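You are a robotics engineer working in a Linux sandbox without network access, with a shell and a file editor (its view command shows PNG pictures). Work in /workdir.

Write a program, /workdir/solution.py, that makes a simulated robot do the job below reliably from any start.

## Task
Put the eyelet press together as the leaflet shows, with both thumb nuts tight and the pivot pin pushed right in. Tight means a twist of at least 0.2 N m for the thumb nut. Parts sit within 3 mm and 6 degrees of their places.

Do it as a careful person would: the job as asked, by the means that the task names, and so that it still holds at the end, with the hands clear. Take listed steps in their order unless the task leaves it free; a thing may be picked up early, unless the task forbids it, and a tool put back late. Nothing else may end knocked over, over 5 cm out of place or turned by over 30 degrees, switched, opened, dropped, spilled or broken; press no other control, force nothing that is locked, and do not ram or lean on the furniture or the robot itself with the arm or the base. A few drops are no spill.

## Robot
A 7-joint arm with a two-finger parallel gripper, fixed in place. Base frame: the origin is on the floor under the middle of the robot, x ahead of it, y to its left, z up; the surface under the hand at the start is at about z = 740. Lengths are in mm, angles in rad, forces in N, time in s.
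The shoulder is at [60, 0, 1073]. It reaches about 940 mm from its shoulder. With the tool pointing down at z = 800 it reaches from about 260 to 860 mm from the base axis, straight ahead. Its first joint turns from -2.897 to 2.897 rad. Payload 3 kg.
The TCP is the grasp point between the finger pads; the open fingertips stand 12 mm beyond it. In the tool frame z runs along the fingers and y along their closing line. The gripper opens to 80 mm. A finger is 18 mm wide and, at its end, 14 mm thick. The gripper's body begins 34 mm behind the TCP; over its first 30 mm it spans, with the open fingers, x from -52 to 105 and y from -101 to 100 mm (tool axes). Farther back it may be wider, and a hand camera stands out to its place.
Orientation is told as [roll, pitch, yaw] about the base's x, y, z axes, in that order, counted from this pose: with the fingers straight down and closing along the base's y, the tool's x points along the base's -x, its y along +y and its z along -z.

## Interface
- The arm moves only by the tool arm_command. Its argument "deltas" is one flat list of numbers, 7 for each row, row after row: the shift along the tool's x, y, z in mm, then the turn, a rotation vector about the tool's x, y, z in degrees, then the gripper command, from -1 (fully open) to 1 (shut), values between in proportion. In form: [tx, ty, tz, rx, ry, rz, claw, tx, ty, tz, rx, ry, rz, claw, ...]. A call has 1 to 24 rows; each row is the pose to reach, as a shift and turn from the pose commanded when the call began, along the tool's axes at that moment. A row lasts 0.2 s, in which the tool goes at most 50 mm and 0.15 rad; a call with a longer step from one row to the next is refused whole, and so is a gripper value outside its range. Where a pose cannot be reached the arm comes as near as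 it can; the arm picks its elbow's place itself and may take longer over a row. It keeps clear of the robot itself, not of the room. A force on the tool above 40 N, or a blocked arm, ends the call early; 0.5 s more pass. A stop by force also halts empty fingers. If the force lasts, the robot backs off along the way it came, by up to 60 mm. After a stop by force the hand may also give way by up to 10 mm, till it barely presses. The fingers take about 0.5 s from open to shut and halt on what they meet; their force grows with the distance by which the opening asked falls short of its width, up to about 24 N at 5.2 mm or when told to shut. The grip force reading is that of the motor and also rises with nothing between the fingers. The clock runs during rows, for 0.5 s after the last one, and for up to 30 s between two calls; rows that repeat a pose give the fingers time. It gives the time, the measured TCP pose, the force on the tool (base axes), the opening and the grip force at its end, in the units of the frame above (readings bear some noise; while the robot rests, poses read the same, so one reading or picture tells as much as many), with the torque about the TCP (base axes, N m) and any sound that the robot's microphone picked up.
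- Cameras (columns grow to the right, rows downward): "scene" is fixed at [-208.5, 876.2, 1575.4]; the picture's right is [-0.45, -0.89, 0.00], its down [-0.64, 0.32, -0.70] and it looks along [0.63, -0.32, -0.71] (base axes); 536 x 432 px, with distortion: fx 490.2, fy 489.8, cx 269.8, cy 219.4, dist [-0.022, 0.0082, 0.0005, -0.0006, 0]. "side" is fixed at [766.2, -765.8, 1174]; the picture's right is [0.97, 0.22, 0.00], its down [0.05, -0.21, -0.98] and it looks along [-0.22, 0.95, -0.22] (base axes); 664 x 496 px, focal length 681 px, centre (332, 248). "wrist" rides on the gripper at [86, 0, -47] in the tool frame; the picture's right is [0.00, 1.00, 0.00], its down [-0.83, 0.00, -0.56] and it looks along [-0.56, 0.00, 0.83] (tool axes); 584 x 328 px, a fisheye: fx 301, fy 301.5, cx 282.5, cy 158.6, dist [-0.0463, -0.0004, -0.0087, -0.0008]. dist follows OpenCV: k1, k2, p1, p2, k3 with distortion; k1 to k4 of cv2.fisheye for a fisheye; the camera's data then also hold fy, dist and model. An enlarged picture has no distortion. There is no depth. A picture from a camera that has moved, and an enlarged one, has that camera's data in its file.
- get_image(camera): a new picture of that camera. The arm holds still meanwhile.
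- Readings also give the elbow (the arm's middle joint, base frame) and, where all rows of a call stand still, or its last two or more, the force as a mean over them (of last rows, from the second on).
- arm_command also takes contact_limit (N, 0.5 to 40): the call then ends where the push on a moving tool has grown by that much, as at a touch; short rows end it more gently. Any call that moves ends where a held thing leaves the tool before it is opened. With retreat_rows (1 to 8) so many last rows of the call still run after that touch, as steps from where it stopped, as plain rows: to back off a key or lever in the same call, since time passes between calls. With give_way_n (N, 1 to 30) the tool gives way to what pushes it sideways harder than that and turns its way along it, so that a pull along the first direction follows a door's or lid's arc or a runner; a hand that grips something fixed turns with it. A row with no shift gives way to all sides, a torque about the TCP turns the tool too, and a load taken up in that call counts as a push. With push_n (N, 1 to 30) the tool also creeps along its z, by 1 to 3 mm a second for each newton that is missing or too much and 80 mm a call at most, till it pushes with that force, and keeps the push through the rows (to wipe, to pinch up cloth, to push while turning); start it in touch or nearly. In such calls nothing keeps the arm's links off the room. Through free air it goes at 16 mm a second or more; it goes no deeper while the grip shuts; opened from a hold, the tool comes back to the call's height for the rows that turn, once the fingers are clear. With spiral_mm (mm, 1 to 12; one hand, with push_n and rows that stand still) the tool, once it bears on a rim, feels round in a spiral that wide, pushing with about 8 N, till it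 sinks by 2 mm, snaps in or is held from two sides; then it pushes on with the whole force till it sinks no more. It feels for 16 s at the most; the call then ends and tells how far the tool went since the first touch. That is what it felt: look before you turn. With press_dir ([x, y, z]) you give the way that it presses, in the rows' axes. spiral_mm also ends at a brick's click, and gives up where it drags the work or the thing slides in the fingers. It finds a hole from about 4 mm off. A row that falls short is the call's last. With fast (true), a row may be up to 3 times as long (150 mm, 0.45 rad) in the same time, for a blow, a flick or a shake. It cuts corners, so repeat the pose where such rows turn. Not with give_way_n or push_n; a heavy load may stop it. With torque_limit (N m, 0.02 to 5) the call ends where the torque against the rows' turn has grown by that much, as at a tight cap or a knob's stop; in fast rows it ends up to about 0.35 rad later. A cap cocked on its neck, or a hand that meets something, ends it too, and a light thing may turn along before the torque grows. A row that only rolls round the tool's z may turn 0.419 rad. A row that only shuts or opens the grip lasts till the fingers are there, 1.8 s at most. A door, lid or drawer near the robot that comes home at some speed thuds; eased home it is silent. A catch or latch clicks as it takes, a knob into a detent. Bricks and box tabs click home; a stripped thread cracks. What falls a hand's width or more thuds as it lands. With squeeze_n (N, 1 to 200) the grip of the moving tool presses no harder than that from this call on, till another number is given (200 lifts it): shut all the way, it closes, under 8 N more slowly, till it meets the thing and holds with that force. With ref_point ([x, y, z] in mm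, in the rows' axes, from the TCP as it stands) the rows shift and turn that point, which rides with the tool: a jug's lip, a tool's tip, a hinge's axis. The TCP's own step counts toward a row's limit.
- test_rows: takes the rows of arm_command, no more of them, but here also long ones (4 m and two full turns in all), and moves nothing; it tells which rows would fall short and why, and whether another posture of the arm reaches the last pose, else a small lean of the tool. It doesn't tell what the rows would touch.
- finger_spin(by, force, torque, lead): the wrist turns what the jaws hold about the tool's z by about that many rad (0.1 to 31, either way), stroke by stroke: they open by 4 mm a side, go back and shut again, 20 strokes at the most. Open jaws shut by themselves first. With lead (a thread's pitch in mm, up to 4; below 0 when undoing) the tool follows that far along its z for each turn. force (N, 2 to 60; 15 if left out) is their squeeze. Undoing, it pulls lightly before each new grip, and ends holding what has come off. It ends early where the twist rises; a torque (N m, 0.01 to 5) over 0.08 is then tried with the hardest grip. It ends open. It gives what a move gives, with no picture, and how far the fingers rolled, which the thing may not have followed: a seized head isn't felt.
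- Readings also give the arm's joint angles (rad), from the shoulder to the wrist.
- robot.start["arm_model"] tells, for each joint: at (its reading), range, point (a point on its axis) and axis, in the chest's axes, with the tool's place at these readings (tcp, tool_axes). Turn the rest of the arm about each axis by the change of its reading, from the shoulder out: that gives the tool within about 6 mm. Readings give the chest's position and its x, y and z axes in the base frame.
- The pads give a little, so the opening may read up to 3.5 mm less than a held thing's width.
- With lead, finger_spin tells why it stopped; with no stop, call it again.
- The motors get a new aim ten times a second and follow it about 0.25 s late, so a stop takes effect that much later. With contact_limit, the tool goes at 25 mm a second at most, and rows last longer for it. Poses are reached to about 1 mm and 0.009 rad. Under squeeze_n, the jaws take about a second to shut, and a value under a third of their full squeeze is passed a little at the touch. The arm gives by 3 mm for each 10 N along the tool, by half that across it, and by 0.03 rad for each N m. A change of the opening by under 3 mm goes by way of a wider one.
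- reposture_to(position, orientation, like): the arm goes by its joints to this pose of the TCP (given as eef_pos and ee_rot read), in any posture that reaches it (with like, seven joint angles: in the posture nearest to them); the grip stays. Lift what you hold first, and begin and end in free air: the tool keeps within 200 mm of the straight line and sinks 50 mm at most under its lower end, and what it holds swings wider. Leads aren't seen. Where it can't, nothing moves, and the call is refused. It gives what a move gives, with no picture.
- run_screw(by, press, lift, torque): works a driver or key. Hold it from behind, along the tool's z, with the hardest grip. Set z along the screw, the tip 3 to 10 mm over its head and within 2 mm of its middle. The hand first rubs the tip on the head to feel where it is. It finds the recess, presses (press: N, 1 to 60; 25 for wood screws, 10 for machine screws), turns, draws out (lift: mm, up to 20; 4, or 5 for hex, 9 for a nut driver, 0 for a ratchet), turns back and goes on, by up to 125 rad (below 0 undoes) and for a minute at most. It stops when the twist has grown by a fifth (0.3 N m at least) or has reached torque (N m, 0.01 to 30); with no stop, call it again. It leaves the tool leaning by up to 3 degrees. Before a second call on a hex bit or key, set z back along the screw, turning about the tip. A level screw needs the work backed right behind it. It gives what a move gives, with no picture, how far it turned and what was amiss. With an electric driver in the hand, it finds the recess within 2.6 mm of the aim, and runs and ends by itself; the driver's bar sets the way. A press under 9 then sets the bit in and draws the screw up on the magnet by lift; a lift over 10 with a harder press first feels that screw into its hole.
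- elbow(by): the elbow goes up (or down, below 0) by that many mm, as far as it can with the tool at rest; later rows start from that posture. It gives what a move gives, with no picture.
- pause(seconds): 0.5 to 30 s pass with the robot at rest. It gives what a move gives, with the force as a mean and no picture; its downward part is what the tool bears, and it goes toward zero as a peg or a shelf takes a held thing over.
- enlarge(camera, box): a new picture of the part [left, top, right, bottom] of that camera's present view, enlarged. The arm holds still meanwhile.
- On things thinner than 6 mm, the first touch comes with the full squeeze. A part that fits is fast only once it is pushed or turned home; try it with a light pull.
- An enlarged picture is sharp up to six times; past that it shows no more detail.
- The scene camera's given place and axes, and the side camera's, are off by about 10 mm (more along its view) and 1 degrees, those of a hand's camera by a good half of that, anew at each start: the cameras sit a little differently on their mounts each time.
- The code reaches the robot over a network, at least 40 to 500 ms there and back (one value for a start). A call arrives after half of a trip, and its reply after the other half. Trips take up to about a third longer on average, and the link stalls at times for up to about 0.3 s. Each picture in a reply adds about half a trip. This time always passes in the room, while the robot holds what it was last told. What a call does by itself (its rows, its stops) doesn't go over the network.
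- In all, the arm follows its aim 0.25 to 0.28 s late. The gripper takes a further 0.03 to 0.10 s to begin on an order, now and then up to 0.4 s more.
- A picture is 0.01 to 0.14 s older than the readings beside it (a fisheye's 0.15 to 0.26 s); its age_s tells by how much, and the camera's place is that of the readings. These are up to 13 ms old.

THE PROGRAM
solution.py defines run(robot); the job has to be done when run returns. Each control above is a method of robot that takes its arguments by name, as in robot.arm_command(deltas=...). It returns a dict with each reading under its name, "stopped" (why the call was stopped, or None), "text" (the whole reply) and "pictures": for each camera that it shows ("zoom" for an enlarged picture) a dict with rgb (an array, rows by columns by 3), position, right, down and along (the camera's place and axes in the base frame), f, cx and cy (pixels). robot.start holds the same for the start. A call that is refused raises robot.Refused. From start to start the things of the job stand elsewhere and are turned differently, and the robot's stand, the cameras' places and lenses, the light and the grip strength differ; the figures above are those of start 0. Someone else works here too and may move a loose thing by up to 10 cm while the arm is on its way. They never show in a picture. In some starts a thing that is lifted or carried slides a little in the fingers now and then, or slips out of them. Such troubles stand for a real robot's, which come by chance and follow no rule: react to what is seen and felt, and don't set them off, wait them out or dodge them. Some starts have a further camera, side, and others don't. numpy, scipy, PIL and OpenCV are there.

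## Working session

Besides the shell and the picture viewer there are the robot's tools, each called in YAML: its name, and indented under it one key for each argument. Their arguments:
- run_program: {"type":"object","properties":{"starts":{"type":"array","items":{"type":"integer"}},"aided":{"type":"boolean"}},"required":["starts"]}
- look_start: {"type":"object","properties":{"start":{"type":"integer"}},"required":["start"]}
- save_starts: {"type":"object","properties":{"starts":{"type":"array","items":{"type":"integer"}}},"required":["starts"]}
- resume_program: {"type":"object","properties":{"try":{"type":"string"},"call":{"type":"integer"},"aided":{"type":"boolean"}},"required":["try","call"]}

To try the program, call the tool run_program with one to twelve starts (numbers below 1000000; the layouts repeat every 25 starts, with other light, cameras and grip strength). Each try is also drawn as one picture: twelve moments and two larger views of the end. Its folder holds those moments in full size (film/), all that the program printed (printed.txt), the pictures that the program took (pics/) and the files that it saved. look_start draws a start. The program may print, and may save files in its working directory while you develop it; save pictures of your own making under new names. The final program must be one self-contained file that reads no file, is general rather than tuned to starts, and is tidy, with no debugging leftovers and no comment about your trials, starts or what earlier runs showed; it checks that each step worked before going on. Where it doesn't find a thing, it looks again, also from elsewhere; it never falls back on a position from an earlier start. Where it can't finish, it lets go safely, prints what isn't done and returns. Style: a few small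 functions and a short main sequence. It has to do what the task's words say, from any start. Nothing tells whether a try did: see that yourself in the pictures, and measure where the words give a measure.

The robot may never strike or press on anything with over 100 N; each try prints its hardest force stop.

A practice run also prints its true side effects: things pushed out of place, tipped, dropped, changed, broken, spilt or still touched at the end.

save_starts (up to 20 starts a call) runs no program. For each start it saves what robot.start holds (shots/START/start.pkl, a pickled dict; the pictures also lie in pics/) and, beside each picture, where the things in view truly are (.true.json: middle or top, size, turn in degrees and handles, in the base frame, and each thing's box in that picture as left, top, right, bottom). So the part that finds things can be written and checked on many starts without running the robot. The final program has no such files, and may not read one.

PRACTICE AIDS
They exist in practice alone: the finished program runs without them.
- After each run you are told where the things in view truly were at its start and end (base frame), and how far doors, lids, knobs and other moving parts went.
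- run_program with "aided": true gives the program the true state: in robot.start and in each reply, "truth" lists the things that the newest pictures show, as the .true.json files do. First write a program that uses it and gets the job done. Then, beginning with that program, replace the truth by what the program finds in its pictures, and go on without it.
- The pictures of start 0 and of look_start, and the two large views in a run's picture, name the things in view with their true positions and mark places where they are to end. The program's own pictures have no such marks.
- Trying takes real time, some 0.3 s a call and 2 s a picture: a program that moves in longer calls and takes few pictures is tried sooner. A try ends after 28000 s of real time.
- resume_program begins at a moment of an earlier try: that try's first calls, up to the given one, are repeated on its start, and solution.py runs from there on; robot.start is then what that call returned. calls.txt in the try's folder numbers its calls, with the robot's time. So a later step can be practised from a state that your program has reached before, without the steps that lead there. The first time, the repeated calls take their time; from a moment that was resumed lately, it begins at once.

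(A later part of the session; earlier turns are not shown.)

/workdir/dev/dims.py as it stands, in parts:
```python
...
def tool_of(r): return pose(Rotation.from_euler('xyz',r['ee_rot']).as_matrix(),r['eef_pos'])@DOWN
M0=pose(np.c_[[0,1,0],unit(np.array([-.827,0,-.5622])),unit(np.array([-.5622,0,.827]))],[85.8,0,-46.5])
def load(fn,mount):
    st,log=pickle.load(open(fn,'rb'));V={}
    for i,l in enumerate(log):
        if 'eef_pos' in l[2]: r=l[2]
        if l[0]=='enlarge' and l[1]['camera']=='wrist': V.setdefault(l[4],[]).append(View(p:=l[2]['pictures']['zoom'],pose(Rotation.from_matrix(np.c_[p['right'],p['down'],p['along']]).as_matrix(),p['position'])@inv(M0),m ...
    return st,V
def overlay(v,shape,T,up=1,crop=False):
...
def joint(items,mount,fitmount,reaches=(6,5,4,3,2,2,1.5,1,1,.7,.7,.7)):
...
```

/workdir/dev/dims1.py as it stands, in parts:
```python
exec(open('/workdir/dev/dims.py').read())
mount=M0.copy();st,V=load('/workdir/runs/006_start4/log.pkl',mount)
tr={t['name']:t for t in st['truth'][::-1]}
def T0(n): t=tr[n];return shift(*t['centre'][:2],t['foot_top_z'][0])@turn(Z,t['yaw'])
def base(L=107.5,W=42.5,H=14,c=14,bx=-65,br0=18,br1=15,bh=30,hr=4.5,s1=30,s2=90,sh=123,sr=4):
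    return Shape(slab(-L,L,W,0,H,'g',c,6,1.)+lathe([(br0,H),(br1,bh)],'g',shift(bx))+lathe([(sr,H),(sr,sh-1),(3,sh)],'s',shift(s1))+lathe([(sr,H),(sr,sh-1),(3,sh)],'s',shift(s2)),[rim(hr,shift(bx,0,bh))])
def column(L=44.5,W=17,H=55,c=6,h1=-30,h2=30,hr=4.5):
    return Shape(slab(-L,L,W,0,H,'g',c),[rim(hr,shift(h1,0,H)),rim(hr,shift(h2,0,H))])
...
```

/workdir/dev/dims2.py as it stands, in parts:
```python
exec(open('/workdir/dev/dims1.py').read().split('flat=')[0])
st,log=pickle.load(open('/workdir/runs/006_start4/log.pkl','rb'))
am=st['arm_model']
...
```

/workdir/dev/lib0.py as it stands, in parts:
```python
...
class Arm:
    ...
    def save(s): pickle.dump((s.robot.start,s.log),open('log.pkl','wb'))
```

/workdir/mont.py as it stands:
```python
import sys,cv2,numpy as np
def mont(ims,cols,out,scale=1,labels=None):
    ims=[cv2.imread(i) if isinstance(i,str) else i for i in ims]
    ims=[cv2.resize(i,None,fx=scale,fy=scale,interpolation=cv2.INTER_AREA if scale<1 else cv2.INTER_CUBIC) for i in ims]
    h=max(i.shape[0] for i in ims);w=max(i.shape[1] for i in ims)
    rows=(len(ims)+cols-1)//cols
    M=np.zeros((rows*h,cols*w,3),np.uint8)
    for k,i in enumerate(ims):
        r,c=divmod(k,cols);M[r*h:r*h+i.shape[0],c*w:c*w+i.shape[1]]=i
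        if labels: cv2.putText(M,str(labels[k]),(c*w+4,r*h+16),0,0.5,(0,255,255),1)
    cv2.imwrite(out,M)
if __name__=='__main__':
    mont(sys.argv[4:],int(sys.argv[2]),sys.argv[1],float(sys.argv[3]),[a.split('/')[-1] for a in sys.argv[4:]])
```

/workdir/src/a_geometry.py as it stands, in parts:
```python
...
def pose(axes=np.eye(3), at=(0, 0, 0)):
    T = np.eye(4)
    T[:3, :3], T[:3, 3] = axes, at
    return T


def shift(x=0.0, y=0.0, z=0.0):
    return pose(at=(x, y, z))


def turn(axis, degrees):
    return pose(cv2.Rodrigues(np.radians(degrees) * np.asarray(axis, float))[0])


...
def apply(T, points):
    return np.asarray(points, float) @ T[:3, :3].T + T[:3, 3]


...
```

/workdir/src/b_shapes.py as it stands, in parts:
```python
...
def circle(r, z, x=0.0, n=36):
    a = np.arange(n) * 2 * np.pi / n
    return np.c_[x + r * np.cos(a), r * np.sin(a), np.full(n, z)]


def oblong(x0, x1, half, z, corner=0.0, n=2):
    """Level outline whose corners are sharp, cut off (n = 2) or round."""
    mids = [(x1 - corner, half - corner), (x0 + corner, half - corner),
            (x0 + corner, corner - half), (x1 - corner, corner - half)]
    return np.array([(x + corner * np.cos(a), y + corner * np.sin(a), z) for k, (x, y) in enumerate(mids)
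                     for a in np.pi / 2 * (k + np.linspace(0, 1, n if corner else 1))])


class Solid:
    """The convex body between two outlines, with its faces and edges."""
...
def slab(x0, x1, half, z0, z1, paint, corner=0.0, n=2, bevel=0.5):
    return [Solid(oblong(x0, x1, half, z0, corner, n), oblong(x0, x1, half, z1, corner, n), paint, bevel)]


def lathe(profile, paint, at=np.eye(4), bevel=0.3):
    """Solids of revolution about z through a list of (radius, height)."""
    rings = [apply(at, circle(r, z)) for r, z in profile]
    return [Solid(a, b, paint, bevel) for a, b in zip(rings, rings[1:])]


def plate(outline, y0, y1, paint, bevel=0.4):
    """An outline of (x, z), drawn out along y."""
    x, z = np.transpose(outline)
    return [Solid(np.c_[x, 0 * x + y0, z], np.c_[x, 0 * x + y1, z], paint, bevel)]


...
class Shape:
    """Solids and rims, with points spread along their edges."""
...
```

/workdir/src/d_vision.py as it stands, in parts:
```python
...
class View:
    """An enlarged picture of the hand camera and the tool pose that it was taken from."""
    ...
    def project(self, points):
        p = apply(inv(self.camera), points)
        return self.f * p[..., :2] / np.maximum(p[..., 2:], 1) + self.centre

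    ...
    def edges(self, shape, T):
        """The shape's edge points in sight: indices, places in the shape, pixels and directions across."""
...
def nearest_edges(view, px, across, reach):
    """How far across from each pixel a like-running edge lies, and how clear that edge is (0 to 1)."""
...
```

```bash
cd /workdir; cat > dev/dims5.py <<'E'
exec(open('/workdir/dev/dims1.py').read().split('flat=')[0])
_,V2=load('/workdir/runs/007_start4/log.pkl',mount)
for k in V2: V[k]=V.get(k,[])+V2[k]
flat=[10,10,1e-3,1e-5,1e-5,1];free=[10,10,10,1,1,1];up=[10,10,1e-3,1e-5,1e-5,1e-5]
mount[:]=np.load('/workdir/dev/mount4.npy')
def base0(): return base(107.5,42.5,16,14,-65.5,17,15.1,33,4.2,31.5,86.5,122.3,3.9)
joint([dict(make=base0,dims={},T=T0('press base'),views=V2['press base'],sig=flat)],mount,True,(2,1,1,1))
np.save('/workdir/dev/mount4b.npy',mount)
def head(L=94.5,W=17,H=26,c=6.7,h1=22.5,h2=77.5,hr=4.5,bx=-74.5,br=8,bh=29,bi=6.3,x0=-57,x1=-16,w=14,wi=6,zf=48,zs=63,zt=72,t0=-49,t1=-32,zb=56,px=-41,pz=56,pr=3.2):
    o=[(x0,zf),(x1,zf),(x1,zb),(t1,zt),(t0,zt),(x0,zs)]
    return Shape(slab(-L,L,W,0,H,'g',c)+slab(x0,x1,w,H,zf,'g')+plate(o,wi,w,'g')+plate(o,-w,-wi,'g')+lathe([(br,H),(br-.3,bh)],'s',shift(bx)),[rim(hr,shift(h1,0,H)),rim(hr,shift(h2,0,H)),rim(bi,shift(bx,0,bh)),rim(pr,shift(px,-w,pz)@turn(X,90)),rim(pr,shift(px,w,pz)@turn(X,-90))])
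def gauge(L=71,W=17,H=7,c=3,h1=-1,h2=54,hr=4.5,f0=-71,f1=-63,fw=15,fh=34):
    return Shape(slab(-L,L,W,0,H,'g',c)+slab(f0,f1,fw,H,fh,'g'),[rim(hr,shift(h1,0,H)),rim(hr,shift(h2,0,H))])
def lever(x0=-13,x1=20,w=5.5,h=32,pz=12,pr=3.2,nx=-42,nz0=12,nz1=18,nz2=30,nw=5,ax=2.5,aa=10,aw=8,at=4.5,r0=42,r1=98,rr=10.5,re=4,rq=7):
    A=shift(ax,0,h)@turn(Y,aa);t=np.tan(np.radians(aa))
    return Shape(slab(x0,x1,w,0,h,'s')+plate([(x0,nz0),(x0,nz2),(nx,nz1),(nx,nz0)],-nw,nw,'s')+plate([(ax-aw,h),(ax+aw,h),(ax+aw-1+50*t,h+50),(ax-aw+1+50*t,h+50)],-at,at,'s')+lathe([(rr-1.5,r0),(rr,r0+3),(rr,r1-re),(rq,r1)],'r',A),[rim(pr,shift(0,-w,pz)@turn(X,90)),rim(pr,shift(0,w,pz)@turn(X,-90))])
def pin(r=8,h=16,sr=3,l=30,tp=2.5,tr=2.):
    return Shape(lathe([(r,0),(r,h)],'k',bevel=1.2)+lathe([(tr,-l),(sr,tp-l),(sr,0)],'s'),spacing=1)
def ram(r=13,h=12,sr=6,l=64,tp=9,tr=3.5):
    return Shape(lathe([(r,0),(r,h)],'k',bevel=.8)+lathe([(tr,-l),(sr,tp-l),(sr,0)],'s'),spacing=1)
def nut(r=12.5,h=16,z0=4.5,r0=8,hr=4.5):
    return Shape(lathe([(r,z0),(r,h)],'b',bevel=.6)+lathe([(r0,0),(r0,z0)],'b'),[rim(hr,shift(z=h))],spacing=1)
def die(r=10,z0=14,h=26,sr=4,ri=7,pr=2,ph=29):
    return Shape(lathe([(r,z0),(r,h)],'s',bevel=.8)+lathe([(sr-1,0),(sr,1.5),(sr,z0)],'s'),[rim(ri,shift(z=h)),rim(pr,shift(z=ph))],spacing=1)
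def spring(r=11,h=22,ri=9):
    return Shape(lathe([(r,0),(r,h)],'s',bevel=1.),[rim(ri,shift(z=h))],spacing=1)
def C(n): return shift(*tr[n]['centre'])
import inspect
def I(f,n,T,sig): return dict(make=f,dims={k:v.default for k,v in inspect.signature(f).parameters.items()},T=T,views=V[n],sig=sig)
items=[I(head,'press head',T0('press head'),flat),I(gauge,'edge gauge',C('edge gauge')@turn(Z,-147)@turn(Y,8)@shift(z=-17),free),I(lever,'press lever',T0('press lever')@shift(5),flat),
I(pin,'pivot pin',C('pivot pin')@turn(Y,-90)@shift(z=7),free),I(ram,'press ram',C('press ram')@turn(Z,-31)@turn(Y,83)@shift(z=26),free),I(nut,'thumb nut',T0('thumb nut'),up),I(die,'lower die',T0('lower die'),up),I(spring,'return spring',T0('return spring'),up)]
if __name__=='__main__':
  for it in items:
    d=it['dims'];it['dims']={}
    import io,contextlib
    with contextlib.redirect_stdout(io.StringIO()): joint([it],mount,False,(4,3,2,2))
    it['dims']=d;joint([it],mount,False,((3,3,) if it['make'] in (head,gauge,lever) else ())+(2,2,1.5,1.5,1,1,.7,.7))
  mont([overlay(it['views'][k],it['make'](**it['dims']),it['T'],crop=380) for it,ks in zip(items,[(5,7,8,10),(0,2),(0,2,3,7),(1,3),(1,3),(2,),(1,2,3),(1,3)]) for k in ks],5,'/workdir/m.png')
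E
python3 dev/dims5.py | grep -v mount
```

```text
base0 [647.59  10.37 740.  ] [ -0.     0.   -89.94] {}
   med err [0.21 0.14 0.11 0.07 0.24 0.23 0.14 0.16 0.19]
head [649.67 279.5  743.97] [  0.    -0.   -80.44] {'L': 94.47, 'W': 16.98, 'H': 24.76, 'c': 6.25, 'h1': 22.53, 'h2': 77.54, 'hr': 4.38, 'bx': -74.83, 'br': 8.55, 'bh': 29.2, 'bi': 7.06, 'x0': -56.74, 'x1': -16.72, 'w': 13.03, 'wi': 5.28, 'zf': 50.3, 'zs': 62.84, 'zt': 71.0, 't0': -49.62, 't1': -27.6, 'zb': 61.27, 'px': -40.29, 'pz': 56.74, 'pr': -0.0}
   med err [0.16 0.15 0.31 0.1  0.28 0.11 0.19 0.17 0.16 0.15 0.08]
gauge [531.22 186.64 749.04] [   3.42    7.62 -146.75] {'L': 71.23, 'W': 17.0, 'H': 6.05, 'c': 3.44, 'h1': -1.05, 'h2': 54.24, 'hr': 4.47, 'f0': -71.16, 'f1': -64.26, 'fw': 14.04, 'fh': 33.15}
   med err [0.15 0.16 0.56 0.12 0.06]
lever [ 737.57 -275.25  744.  ] [  0.     0.   -90.18] {'x0': -13.13, 'x1': 18.75, 'w': 4.93, 'h': 28.9, 'pz': 12.63, 'pr': 3.78, 'nx': -42.66, 'nz0': 13.19, 'nz1': 19.79, 'nz2': 28.85, 'nw': 4.54, 'ax': 3.7, 'aa': 10.7, 'aw': 7.32, 'at': 4.87, 'r0': 42.75, 'r1': 98.52, 'rr': 10.27, 're': 1.57, 'rq': 8.84}
   med err [0.11 0.3  0.25 0.29 0.19 0.15 0.2  0.12 0.14 0.21 0.14]
pin [ 657.09 -270.71  751.02] [ 90.03 -39.87 -89.93] {'r': 7.91, 'h': 15.7, 'sr': 2.97, 'l': 30.14, 'tp': 1.37, 'tr': 1.75}
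   med err [0.08 0.29 0.07 0.07 0.13]
ram [ 676.18 -407.12  751.44] [-36.64  81.37 -73.89] {'r': 12.98, 'h': 11.0, 'sr': 5.96, 'l': 65.2, 'tp': 8.62, 'tr': 3.22}
   med err [0.23 0.15 0.09 0.15 0.29]
nut [ 633.44 -208.23  744.  ] [-0. -0. -8.] {'r': 12.98, 'h': 15.38, 'z0': 3.98, 'r0': 7.46, 'hr': 4.52}
   med err [0.13 0.12 0.15 0.11 0.13]
die [ 508.16 -316.81  740.  ] [   0.   -0. -147.] {'r': 9.94, 'z0': 11.32, 'h': 24.16, 'sr': 4.24, 'ri': 7.5, 'pr': 2.08, 'ph': 28.26}
   med err [0.1  0.2  0.21 0.21 0.04]
spring [762.78  85.12 740.  ] [-0. -0. -7.] {'r': 11.63, 'h': 20.6, 'ri': 9.48}
   med err [0.17 0.1  0.2  0.25 0.08]
```

View /workdir/m.png

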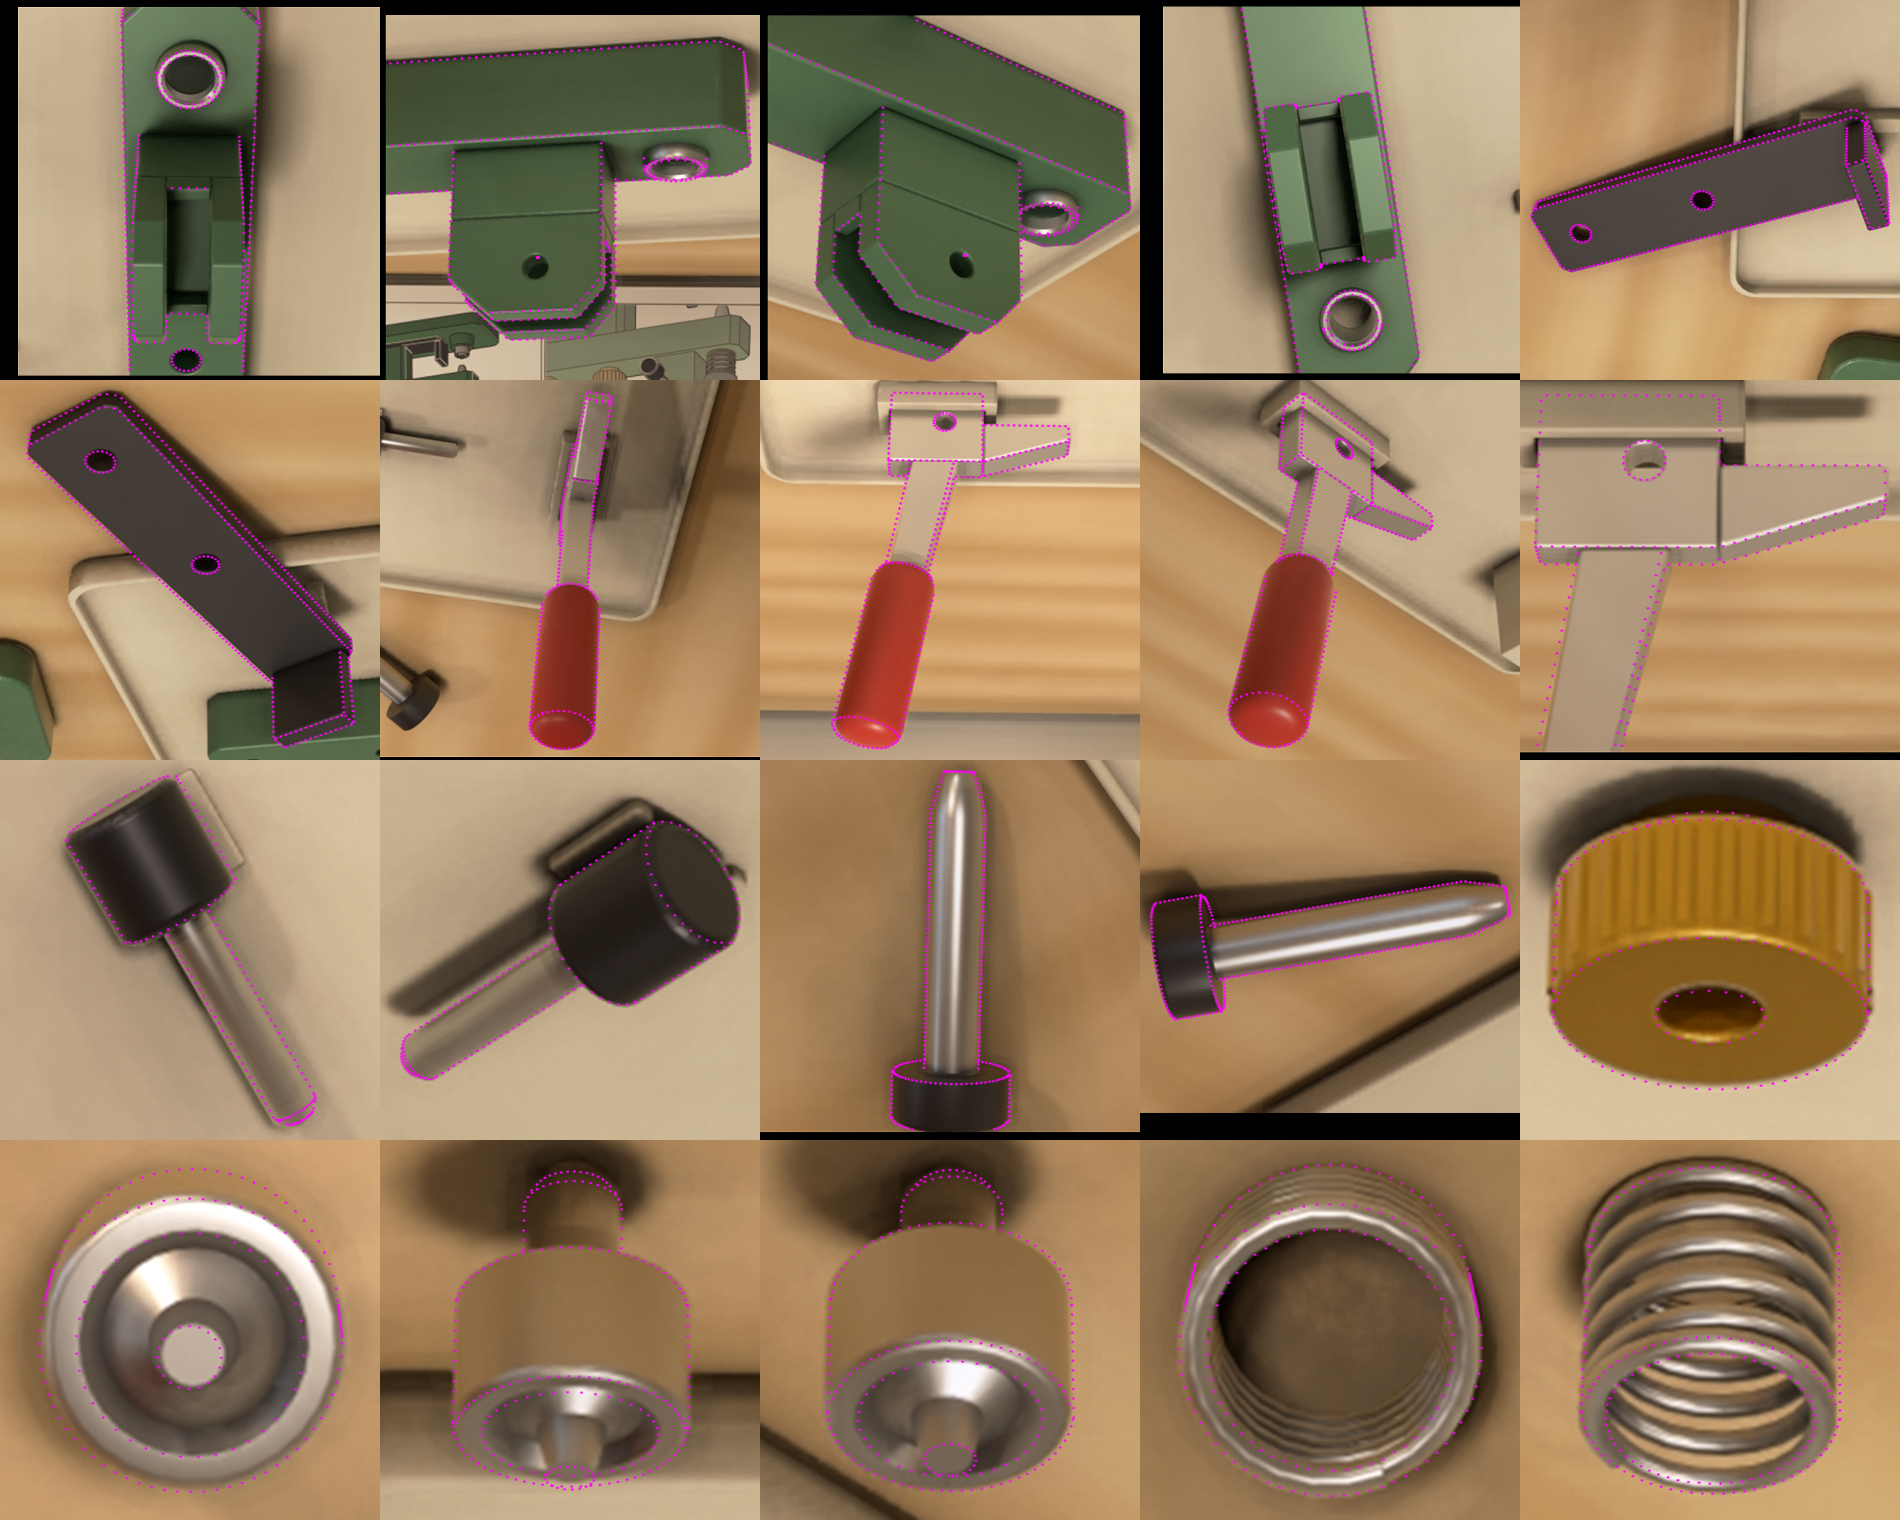

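```bash
cd /workdir; cat > dev/dims6.py <<'E'
__name__='x'
exec(open('/workdir/dev/dims5.py').read())
flatz=[10,10,10,1e-5,1e-5,1]
def column0(): return column(44.5,17,55,5.1,-27.5,27.5,4.45)
def head0(**k): return head(**{**{'L': 94.5, 'W': 17, 'H': 26, 'c': 6.25, 'h1': 22.5, 'h2': 77.5, 'hr': 4.4, 'bx': -74.5, 'br': 8.55, 'bh': 30, 'bi': 7.06, 'x0': -56.5, 'x1': -16.5, 'w': 13.03, 'wi': 5.28, 'zf': 51.3, 'zs': 64, 'zt': 72.0, 't0': -49.5, 't1': -27.5, 'zb': 62.2, 'px': -37.5, 'pz': 60, 'pr': 3.3},**k})
its=[dict(make=base0,dims={},T=T0('press base'),views=V2['press base'],sig=flatz),dict(make=column0,dims={},T=T0('column block'),views=V['column block'],sig=flatz),
dict(make=head0,dims=dict(H=26,px=-37.5,pz=60,pr=3.3,zf=51.3,bh=30),T=T0('press head'),views=V['press head'],sig=flatz)]
for fs in (1,1.004,1/1.004**2,1.004):
    for n in V:
        for v in V[n]: v.f*=fs
    joint(its,mount,True,(2,1.5,1,1))
def finger(w=9,t=7,z0=-8,z1=12,c=3,e=0,t2=11):
    o=[(-w,z0),(w,z0),(w,z1-c),(w-c,z1),(c-w,z1),(-w,z1-c)]
    return Shape(plate(o,e,t,'k',bevel=.2)+plate([(-w,z0),(w,z0),(w,z1-c),(w-c,z1),(c-w,z1),(-w,z1-c)],t,t2,'w',bevel=.2),spacing=1)
ims=[]
for v in V['fingers']:
    print(v.opening,v.f,v.centre)
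    im=overlay(v,finger(),v.tool@shift(0,v.opening/2));v.rgb=im[...,::-1];ims.append(overlay(v,finger(),v.tool@turn(Z,180)@shift(0,v.opening/2)))
st,log=pickle.load(open('/workdir/runs/007_start4/log.pkl','rb'))
ims.append(cv2.resize(log[56][2]['pictures']['zoom']['rgb'][20:290,250:540,::-1],(584,544),interpolation=cv2.INTER_CUBIC))
ims.append(overlay(V['press head'][7],head0(**its[2]['dims']),its[2]['T']))
ims=[(255*(i/255.)**.6).astype(np.uint8) for i in ims]
mont(ims,3,'/workdir/m.png')
E
python3 dev/dims6.py | cut -c1-200
```

```text
base0 [647.59  10.37 740.  ] [ -0.     0.   -89.94] {}
   med err [0.21 0.14 0.11 0.07 0.24 0.23 0.14 0.16 0.19]
mount [ 2.8  -6.76 -1.68] [-0.06  0.1  -0.39]
base0 [647.59  10.38 739.92] [ -0.     0.   -89.98] {}
   med err [0.23 0.15 0.1  0.08 0.23 0.24 0.16 0.16 0.2 ]
column0 [516.58   6.63 738.47] [  0.    -0.   -77.97] {}
   med err [0.12 0.1  0.13 0.19 0.16]
head0 [649.64 279.64 743.  ] [  0.    -0.   -80.48] {'H': 25.68, 'px': -39.15, 'pz': 60.56, 'pr': 3.12, 'zf': 51.15, 'bh': 30.11}
   med err [0.18 0.11 0.31 0.16 0.25 0.11 0.19 0.16 0.13 0.15 0.08]
mount [ 2.87 -6.66 -1.64] [-0.04  0.1  -0.35]
base0 [647.59  10.36 739.89] [ -0.     0.   -89.99] {}
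   med err [0.23 0.15 0.11 0.08 0.23 0.25 0.16 0.11 0.17]
column0 [516.59   6.62 738.46] [  0.    -0.   -77.99] {}
   med err [0.12 0.1  0.13 0.2  0.16]
head0 [649.64 279.63 743.01] [  0.    -0.   -80.49] {'H': 25.67, 'px': -39.17, 'pz': 60.56, 'pr': 3.13, 'zf': 51.15, 'bh': 30.11}
   med err [0.2  0.11 0.26 0.17 0.24 0.1  0.19 0.14 0.13 0.15 0.09]
mount [ 2.85 -6.67 -2.84] [-0.05  0.1  -0.33]
base0 [647.58  10.42 739.9 ] [ -0.     0.   -89.97] {}
   med err [0.23 0.16 0.1  0.08 0.22 0.22 0.17 0.23 0.23]
column0 [516.57   6.63 738.44] [  0.    -0.   -77.96] {}
   med err [0.11 0.11 0.13 0.16 0.17]
head0 [649.65 279.64 742.99] [  0.    -0.   -80.46] {'H': 25.66, 'px': -39.19, 'pz': 60.54, 'pr': 3.15, 'zf': 51.14, 'bh': 30.09}
   med err [0.18 0.12 0.28 0.16 0.28 0.11 0.19 0.15 0.12 0.15 0.08]
mount [ 2.89 -6.62 -0.43] [-0.03  0.09 -0.36]
base0 [647.59  10.38 739.91] [ -0.     0.   -89.98] {}
   med err [0.23 0.15 0.1  0.08 0.23 0.24 0.16 0.17 0.19]
column0 [516.58   6.63 738.46] [  0.    -0.   -77.97] {}
   med err [0.12 0.1  0.13 0.18 0.17]
head0 [649.65 279.64 743.  ] [  0.    -0.   -80.48] {'H': 25.67, 'px': -39.17, 'pz': 60.56, 'pr': 3.14, 'zf': 51.16, 'bh': 30.11}
   med err [0.19 0.11 0.27 0.16 0.26 0.11 0.19 0.15 0.13 0.15 0.09]
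mount [ 2.87 -6.65 -1.62] [-0.04  0.09 -0.35]
80.2 297.2 [297.4 185.4]
40.0 728.7 [299.5  82.6]
19.9 728.7 [299.5  82.6]
0.0 728.7 [299.5  82.6]
```

View /workdir/m.png

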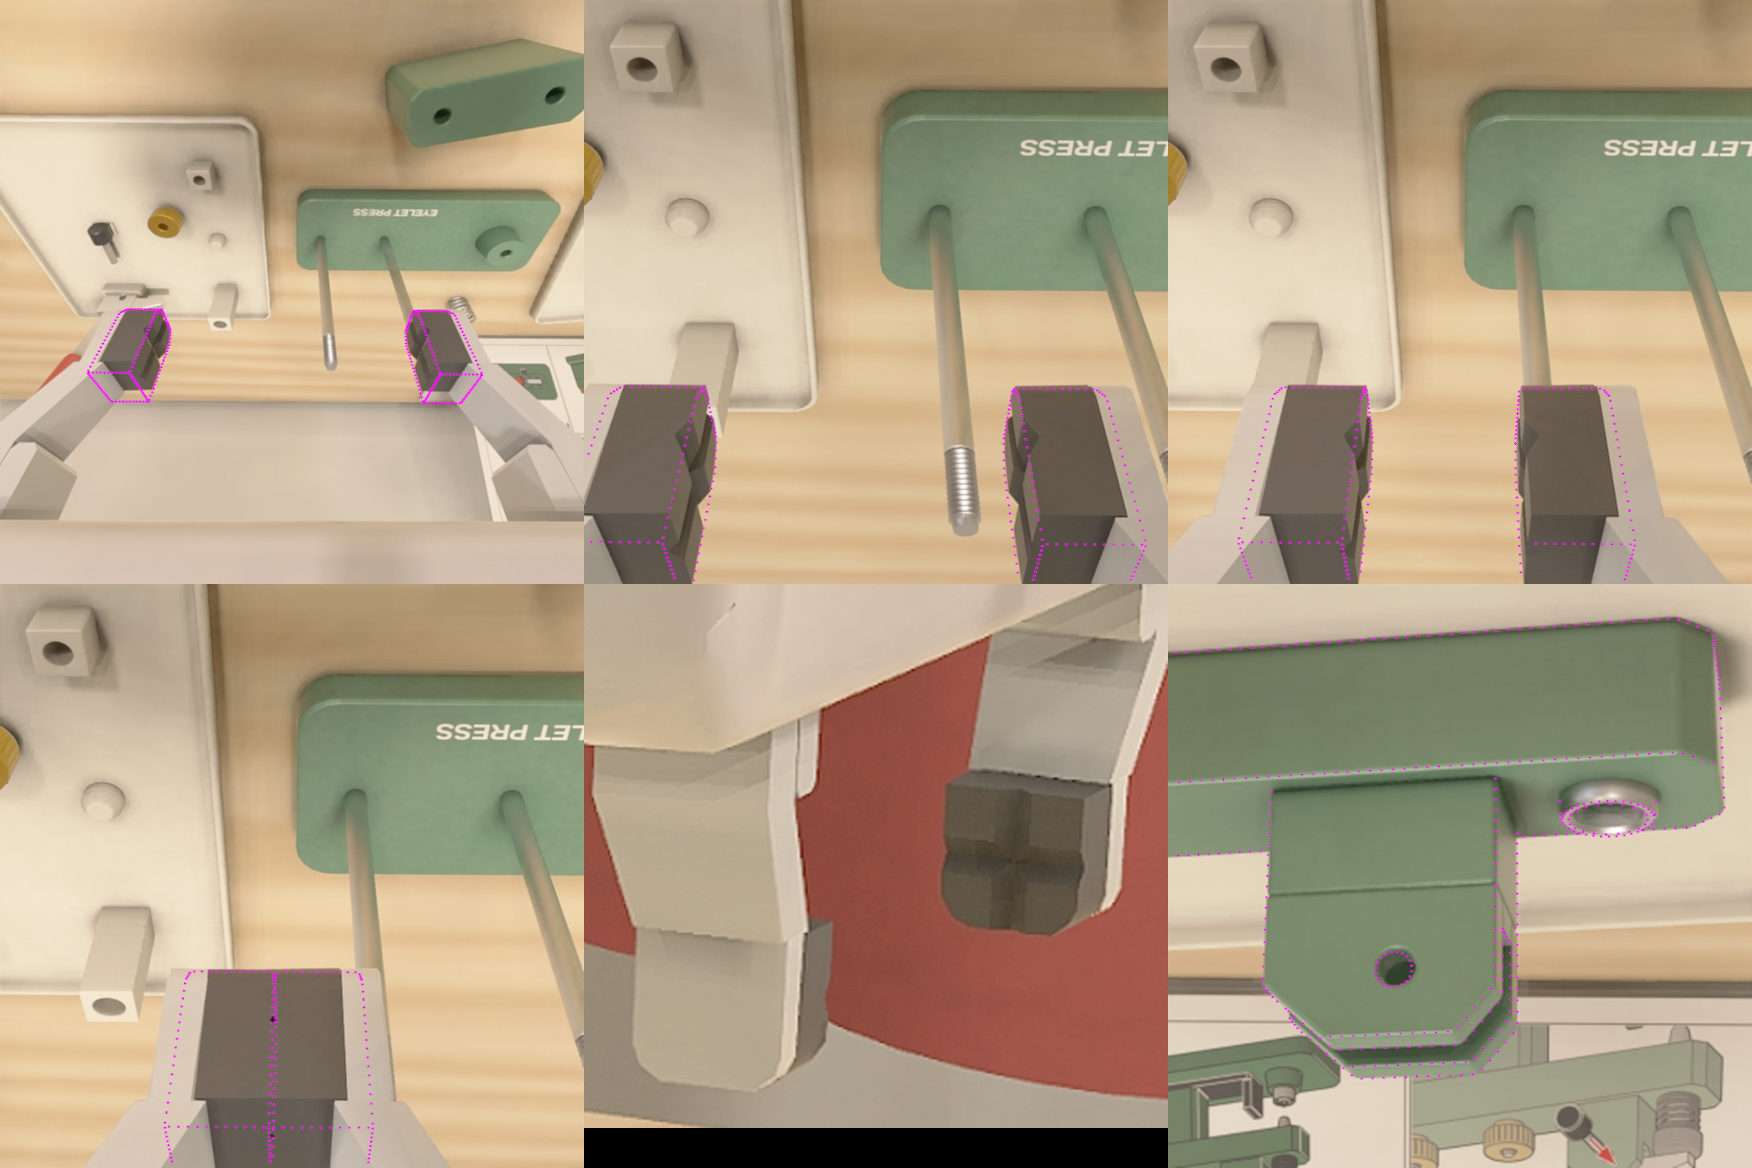

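```bash
cd /workdir; cat > dev/dims7.py <<'E'
exec(open('/workdir/dev/dims.py').read())
mount=np.load('/workdir/dev/mount4b.npy')
st,log=pickle.load(open('/workdir/runs/007_start4/log.pkl','rb'))
def ext(p): return View(p,pose(Rotation.from_matrix(np.c_[p['right'],p['down'],p['along']]).as_matrix(),p['position']),np.eye(4))
def moved(solids,T): return [Solid(*np.split(apply(T,s.corners),2),s.paint,s.bevel) for s in solids]
def hand(o=80):
    f=plate([(-9,-6),(9,-6),(9,9),(6,12),(-6,12),(-9,9)],0,14,'k')+[Solid(oblong(-9,9,3.5,-6)+(0,10.5,0),oblong(-10.5,10.5,6,-26)+(0,20.5,0),'w'),Solid(oblong(-10.5,10.5,6,-26)+(0,20.5,0),oblong(-10.5,10.5,6,-35)+(0,20.5,0),'w')]
    b=plate([(-19,-34),(19,-34),(31,-80),(28,-100),(-28,-100),(-31,-80)],-101,100,'w')+slab(-52,-28,21,-85,-43,'k')+moved(slab(-13,13,13,-24,0,'k'),M0)+lathe([(44,-100),(44,-200)],'w')
    return Shape(moved(f,shift(0,o/2))+moved(f,turn(Z,180)@shift(0,o/2))+b,spacing=3)
H=hand();ims=[]
for i in (53,55,66,68):
    r=[l[2] for l in log[:i] if 'eef_pos' in l[2]][-1];v=ext(log[i][2]['pictures']['zoom']);T=tool_of(r)
    best=(0,)
    c0=v.centre.copy()
    _,_,px,ac=v.edges(H,T)
    for dx in range(-60,61,2):
        for dy in range(-60,61,2):
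            s=nearest_edges(v,px[::2]+(dx,dy),ac[::2],2)[1].mean()
            if s>best[0]: best=(s,dx,dy)
    v.centre=c0+best[1:];print(best);ims.append(overlay(v,H,T,crop=600))
mont(ims,2,'/workdir/m.png')
# ortho views
_,V=load('/workdir/runs/006_start4/log.pkl',mount);_,V2=load('/workdir/runs/007_start4/log.pkl',mount)
def ortho(v,T,z,w,h,s=2.2):
    g=np.stack(np.meshgrid(np.arange(-w,w,1/s),-np.arange(-h,h,1/s),[z]),-1)[:,:,0]
    im=cv2.remap(v.rgb[...,::-1].copy(),*v.project(apply(T,g)).astype(np.float32).transpose(2,0,1),cv2.INTER_CUBIC)
    for x in range(-120,121,20):
        for y in range(-120,121,20): cv2.circle(im,(int((x+w)*s),int((h-y)*s)),2 if x*y==0 else 1,(255,0,0),-1)
    return im
N=shift(662.6,-235,739)@turn(Z,-90);W=shift(649.6,279.5,739)@turn(Z,-80.5)
mont([ortho(V2['fingers'][0],N,4,135,135),ortho(V2['press base'][-1],N,4,135,135),ortho(V['press head'][0],W,12,135,135),ortho(V['press head'][4],W,12,135,135),ortho(V2['fingers'][0],N,12,135,135),ortho(V['press lever'][3],N,4,135,135)],3,'/workdir/m2.png')
E
python3 dev/dims7.py | cut -c1-200
```

```text
(np.float32(0.22377507), -4, 6)
(np.float32(0.3729417), 26, -46)
(np.float32(0.33091027), -4, 16)
(np.float32(0.3821801), 34, -46)
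```

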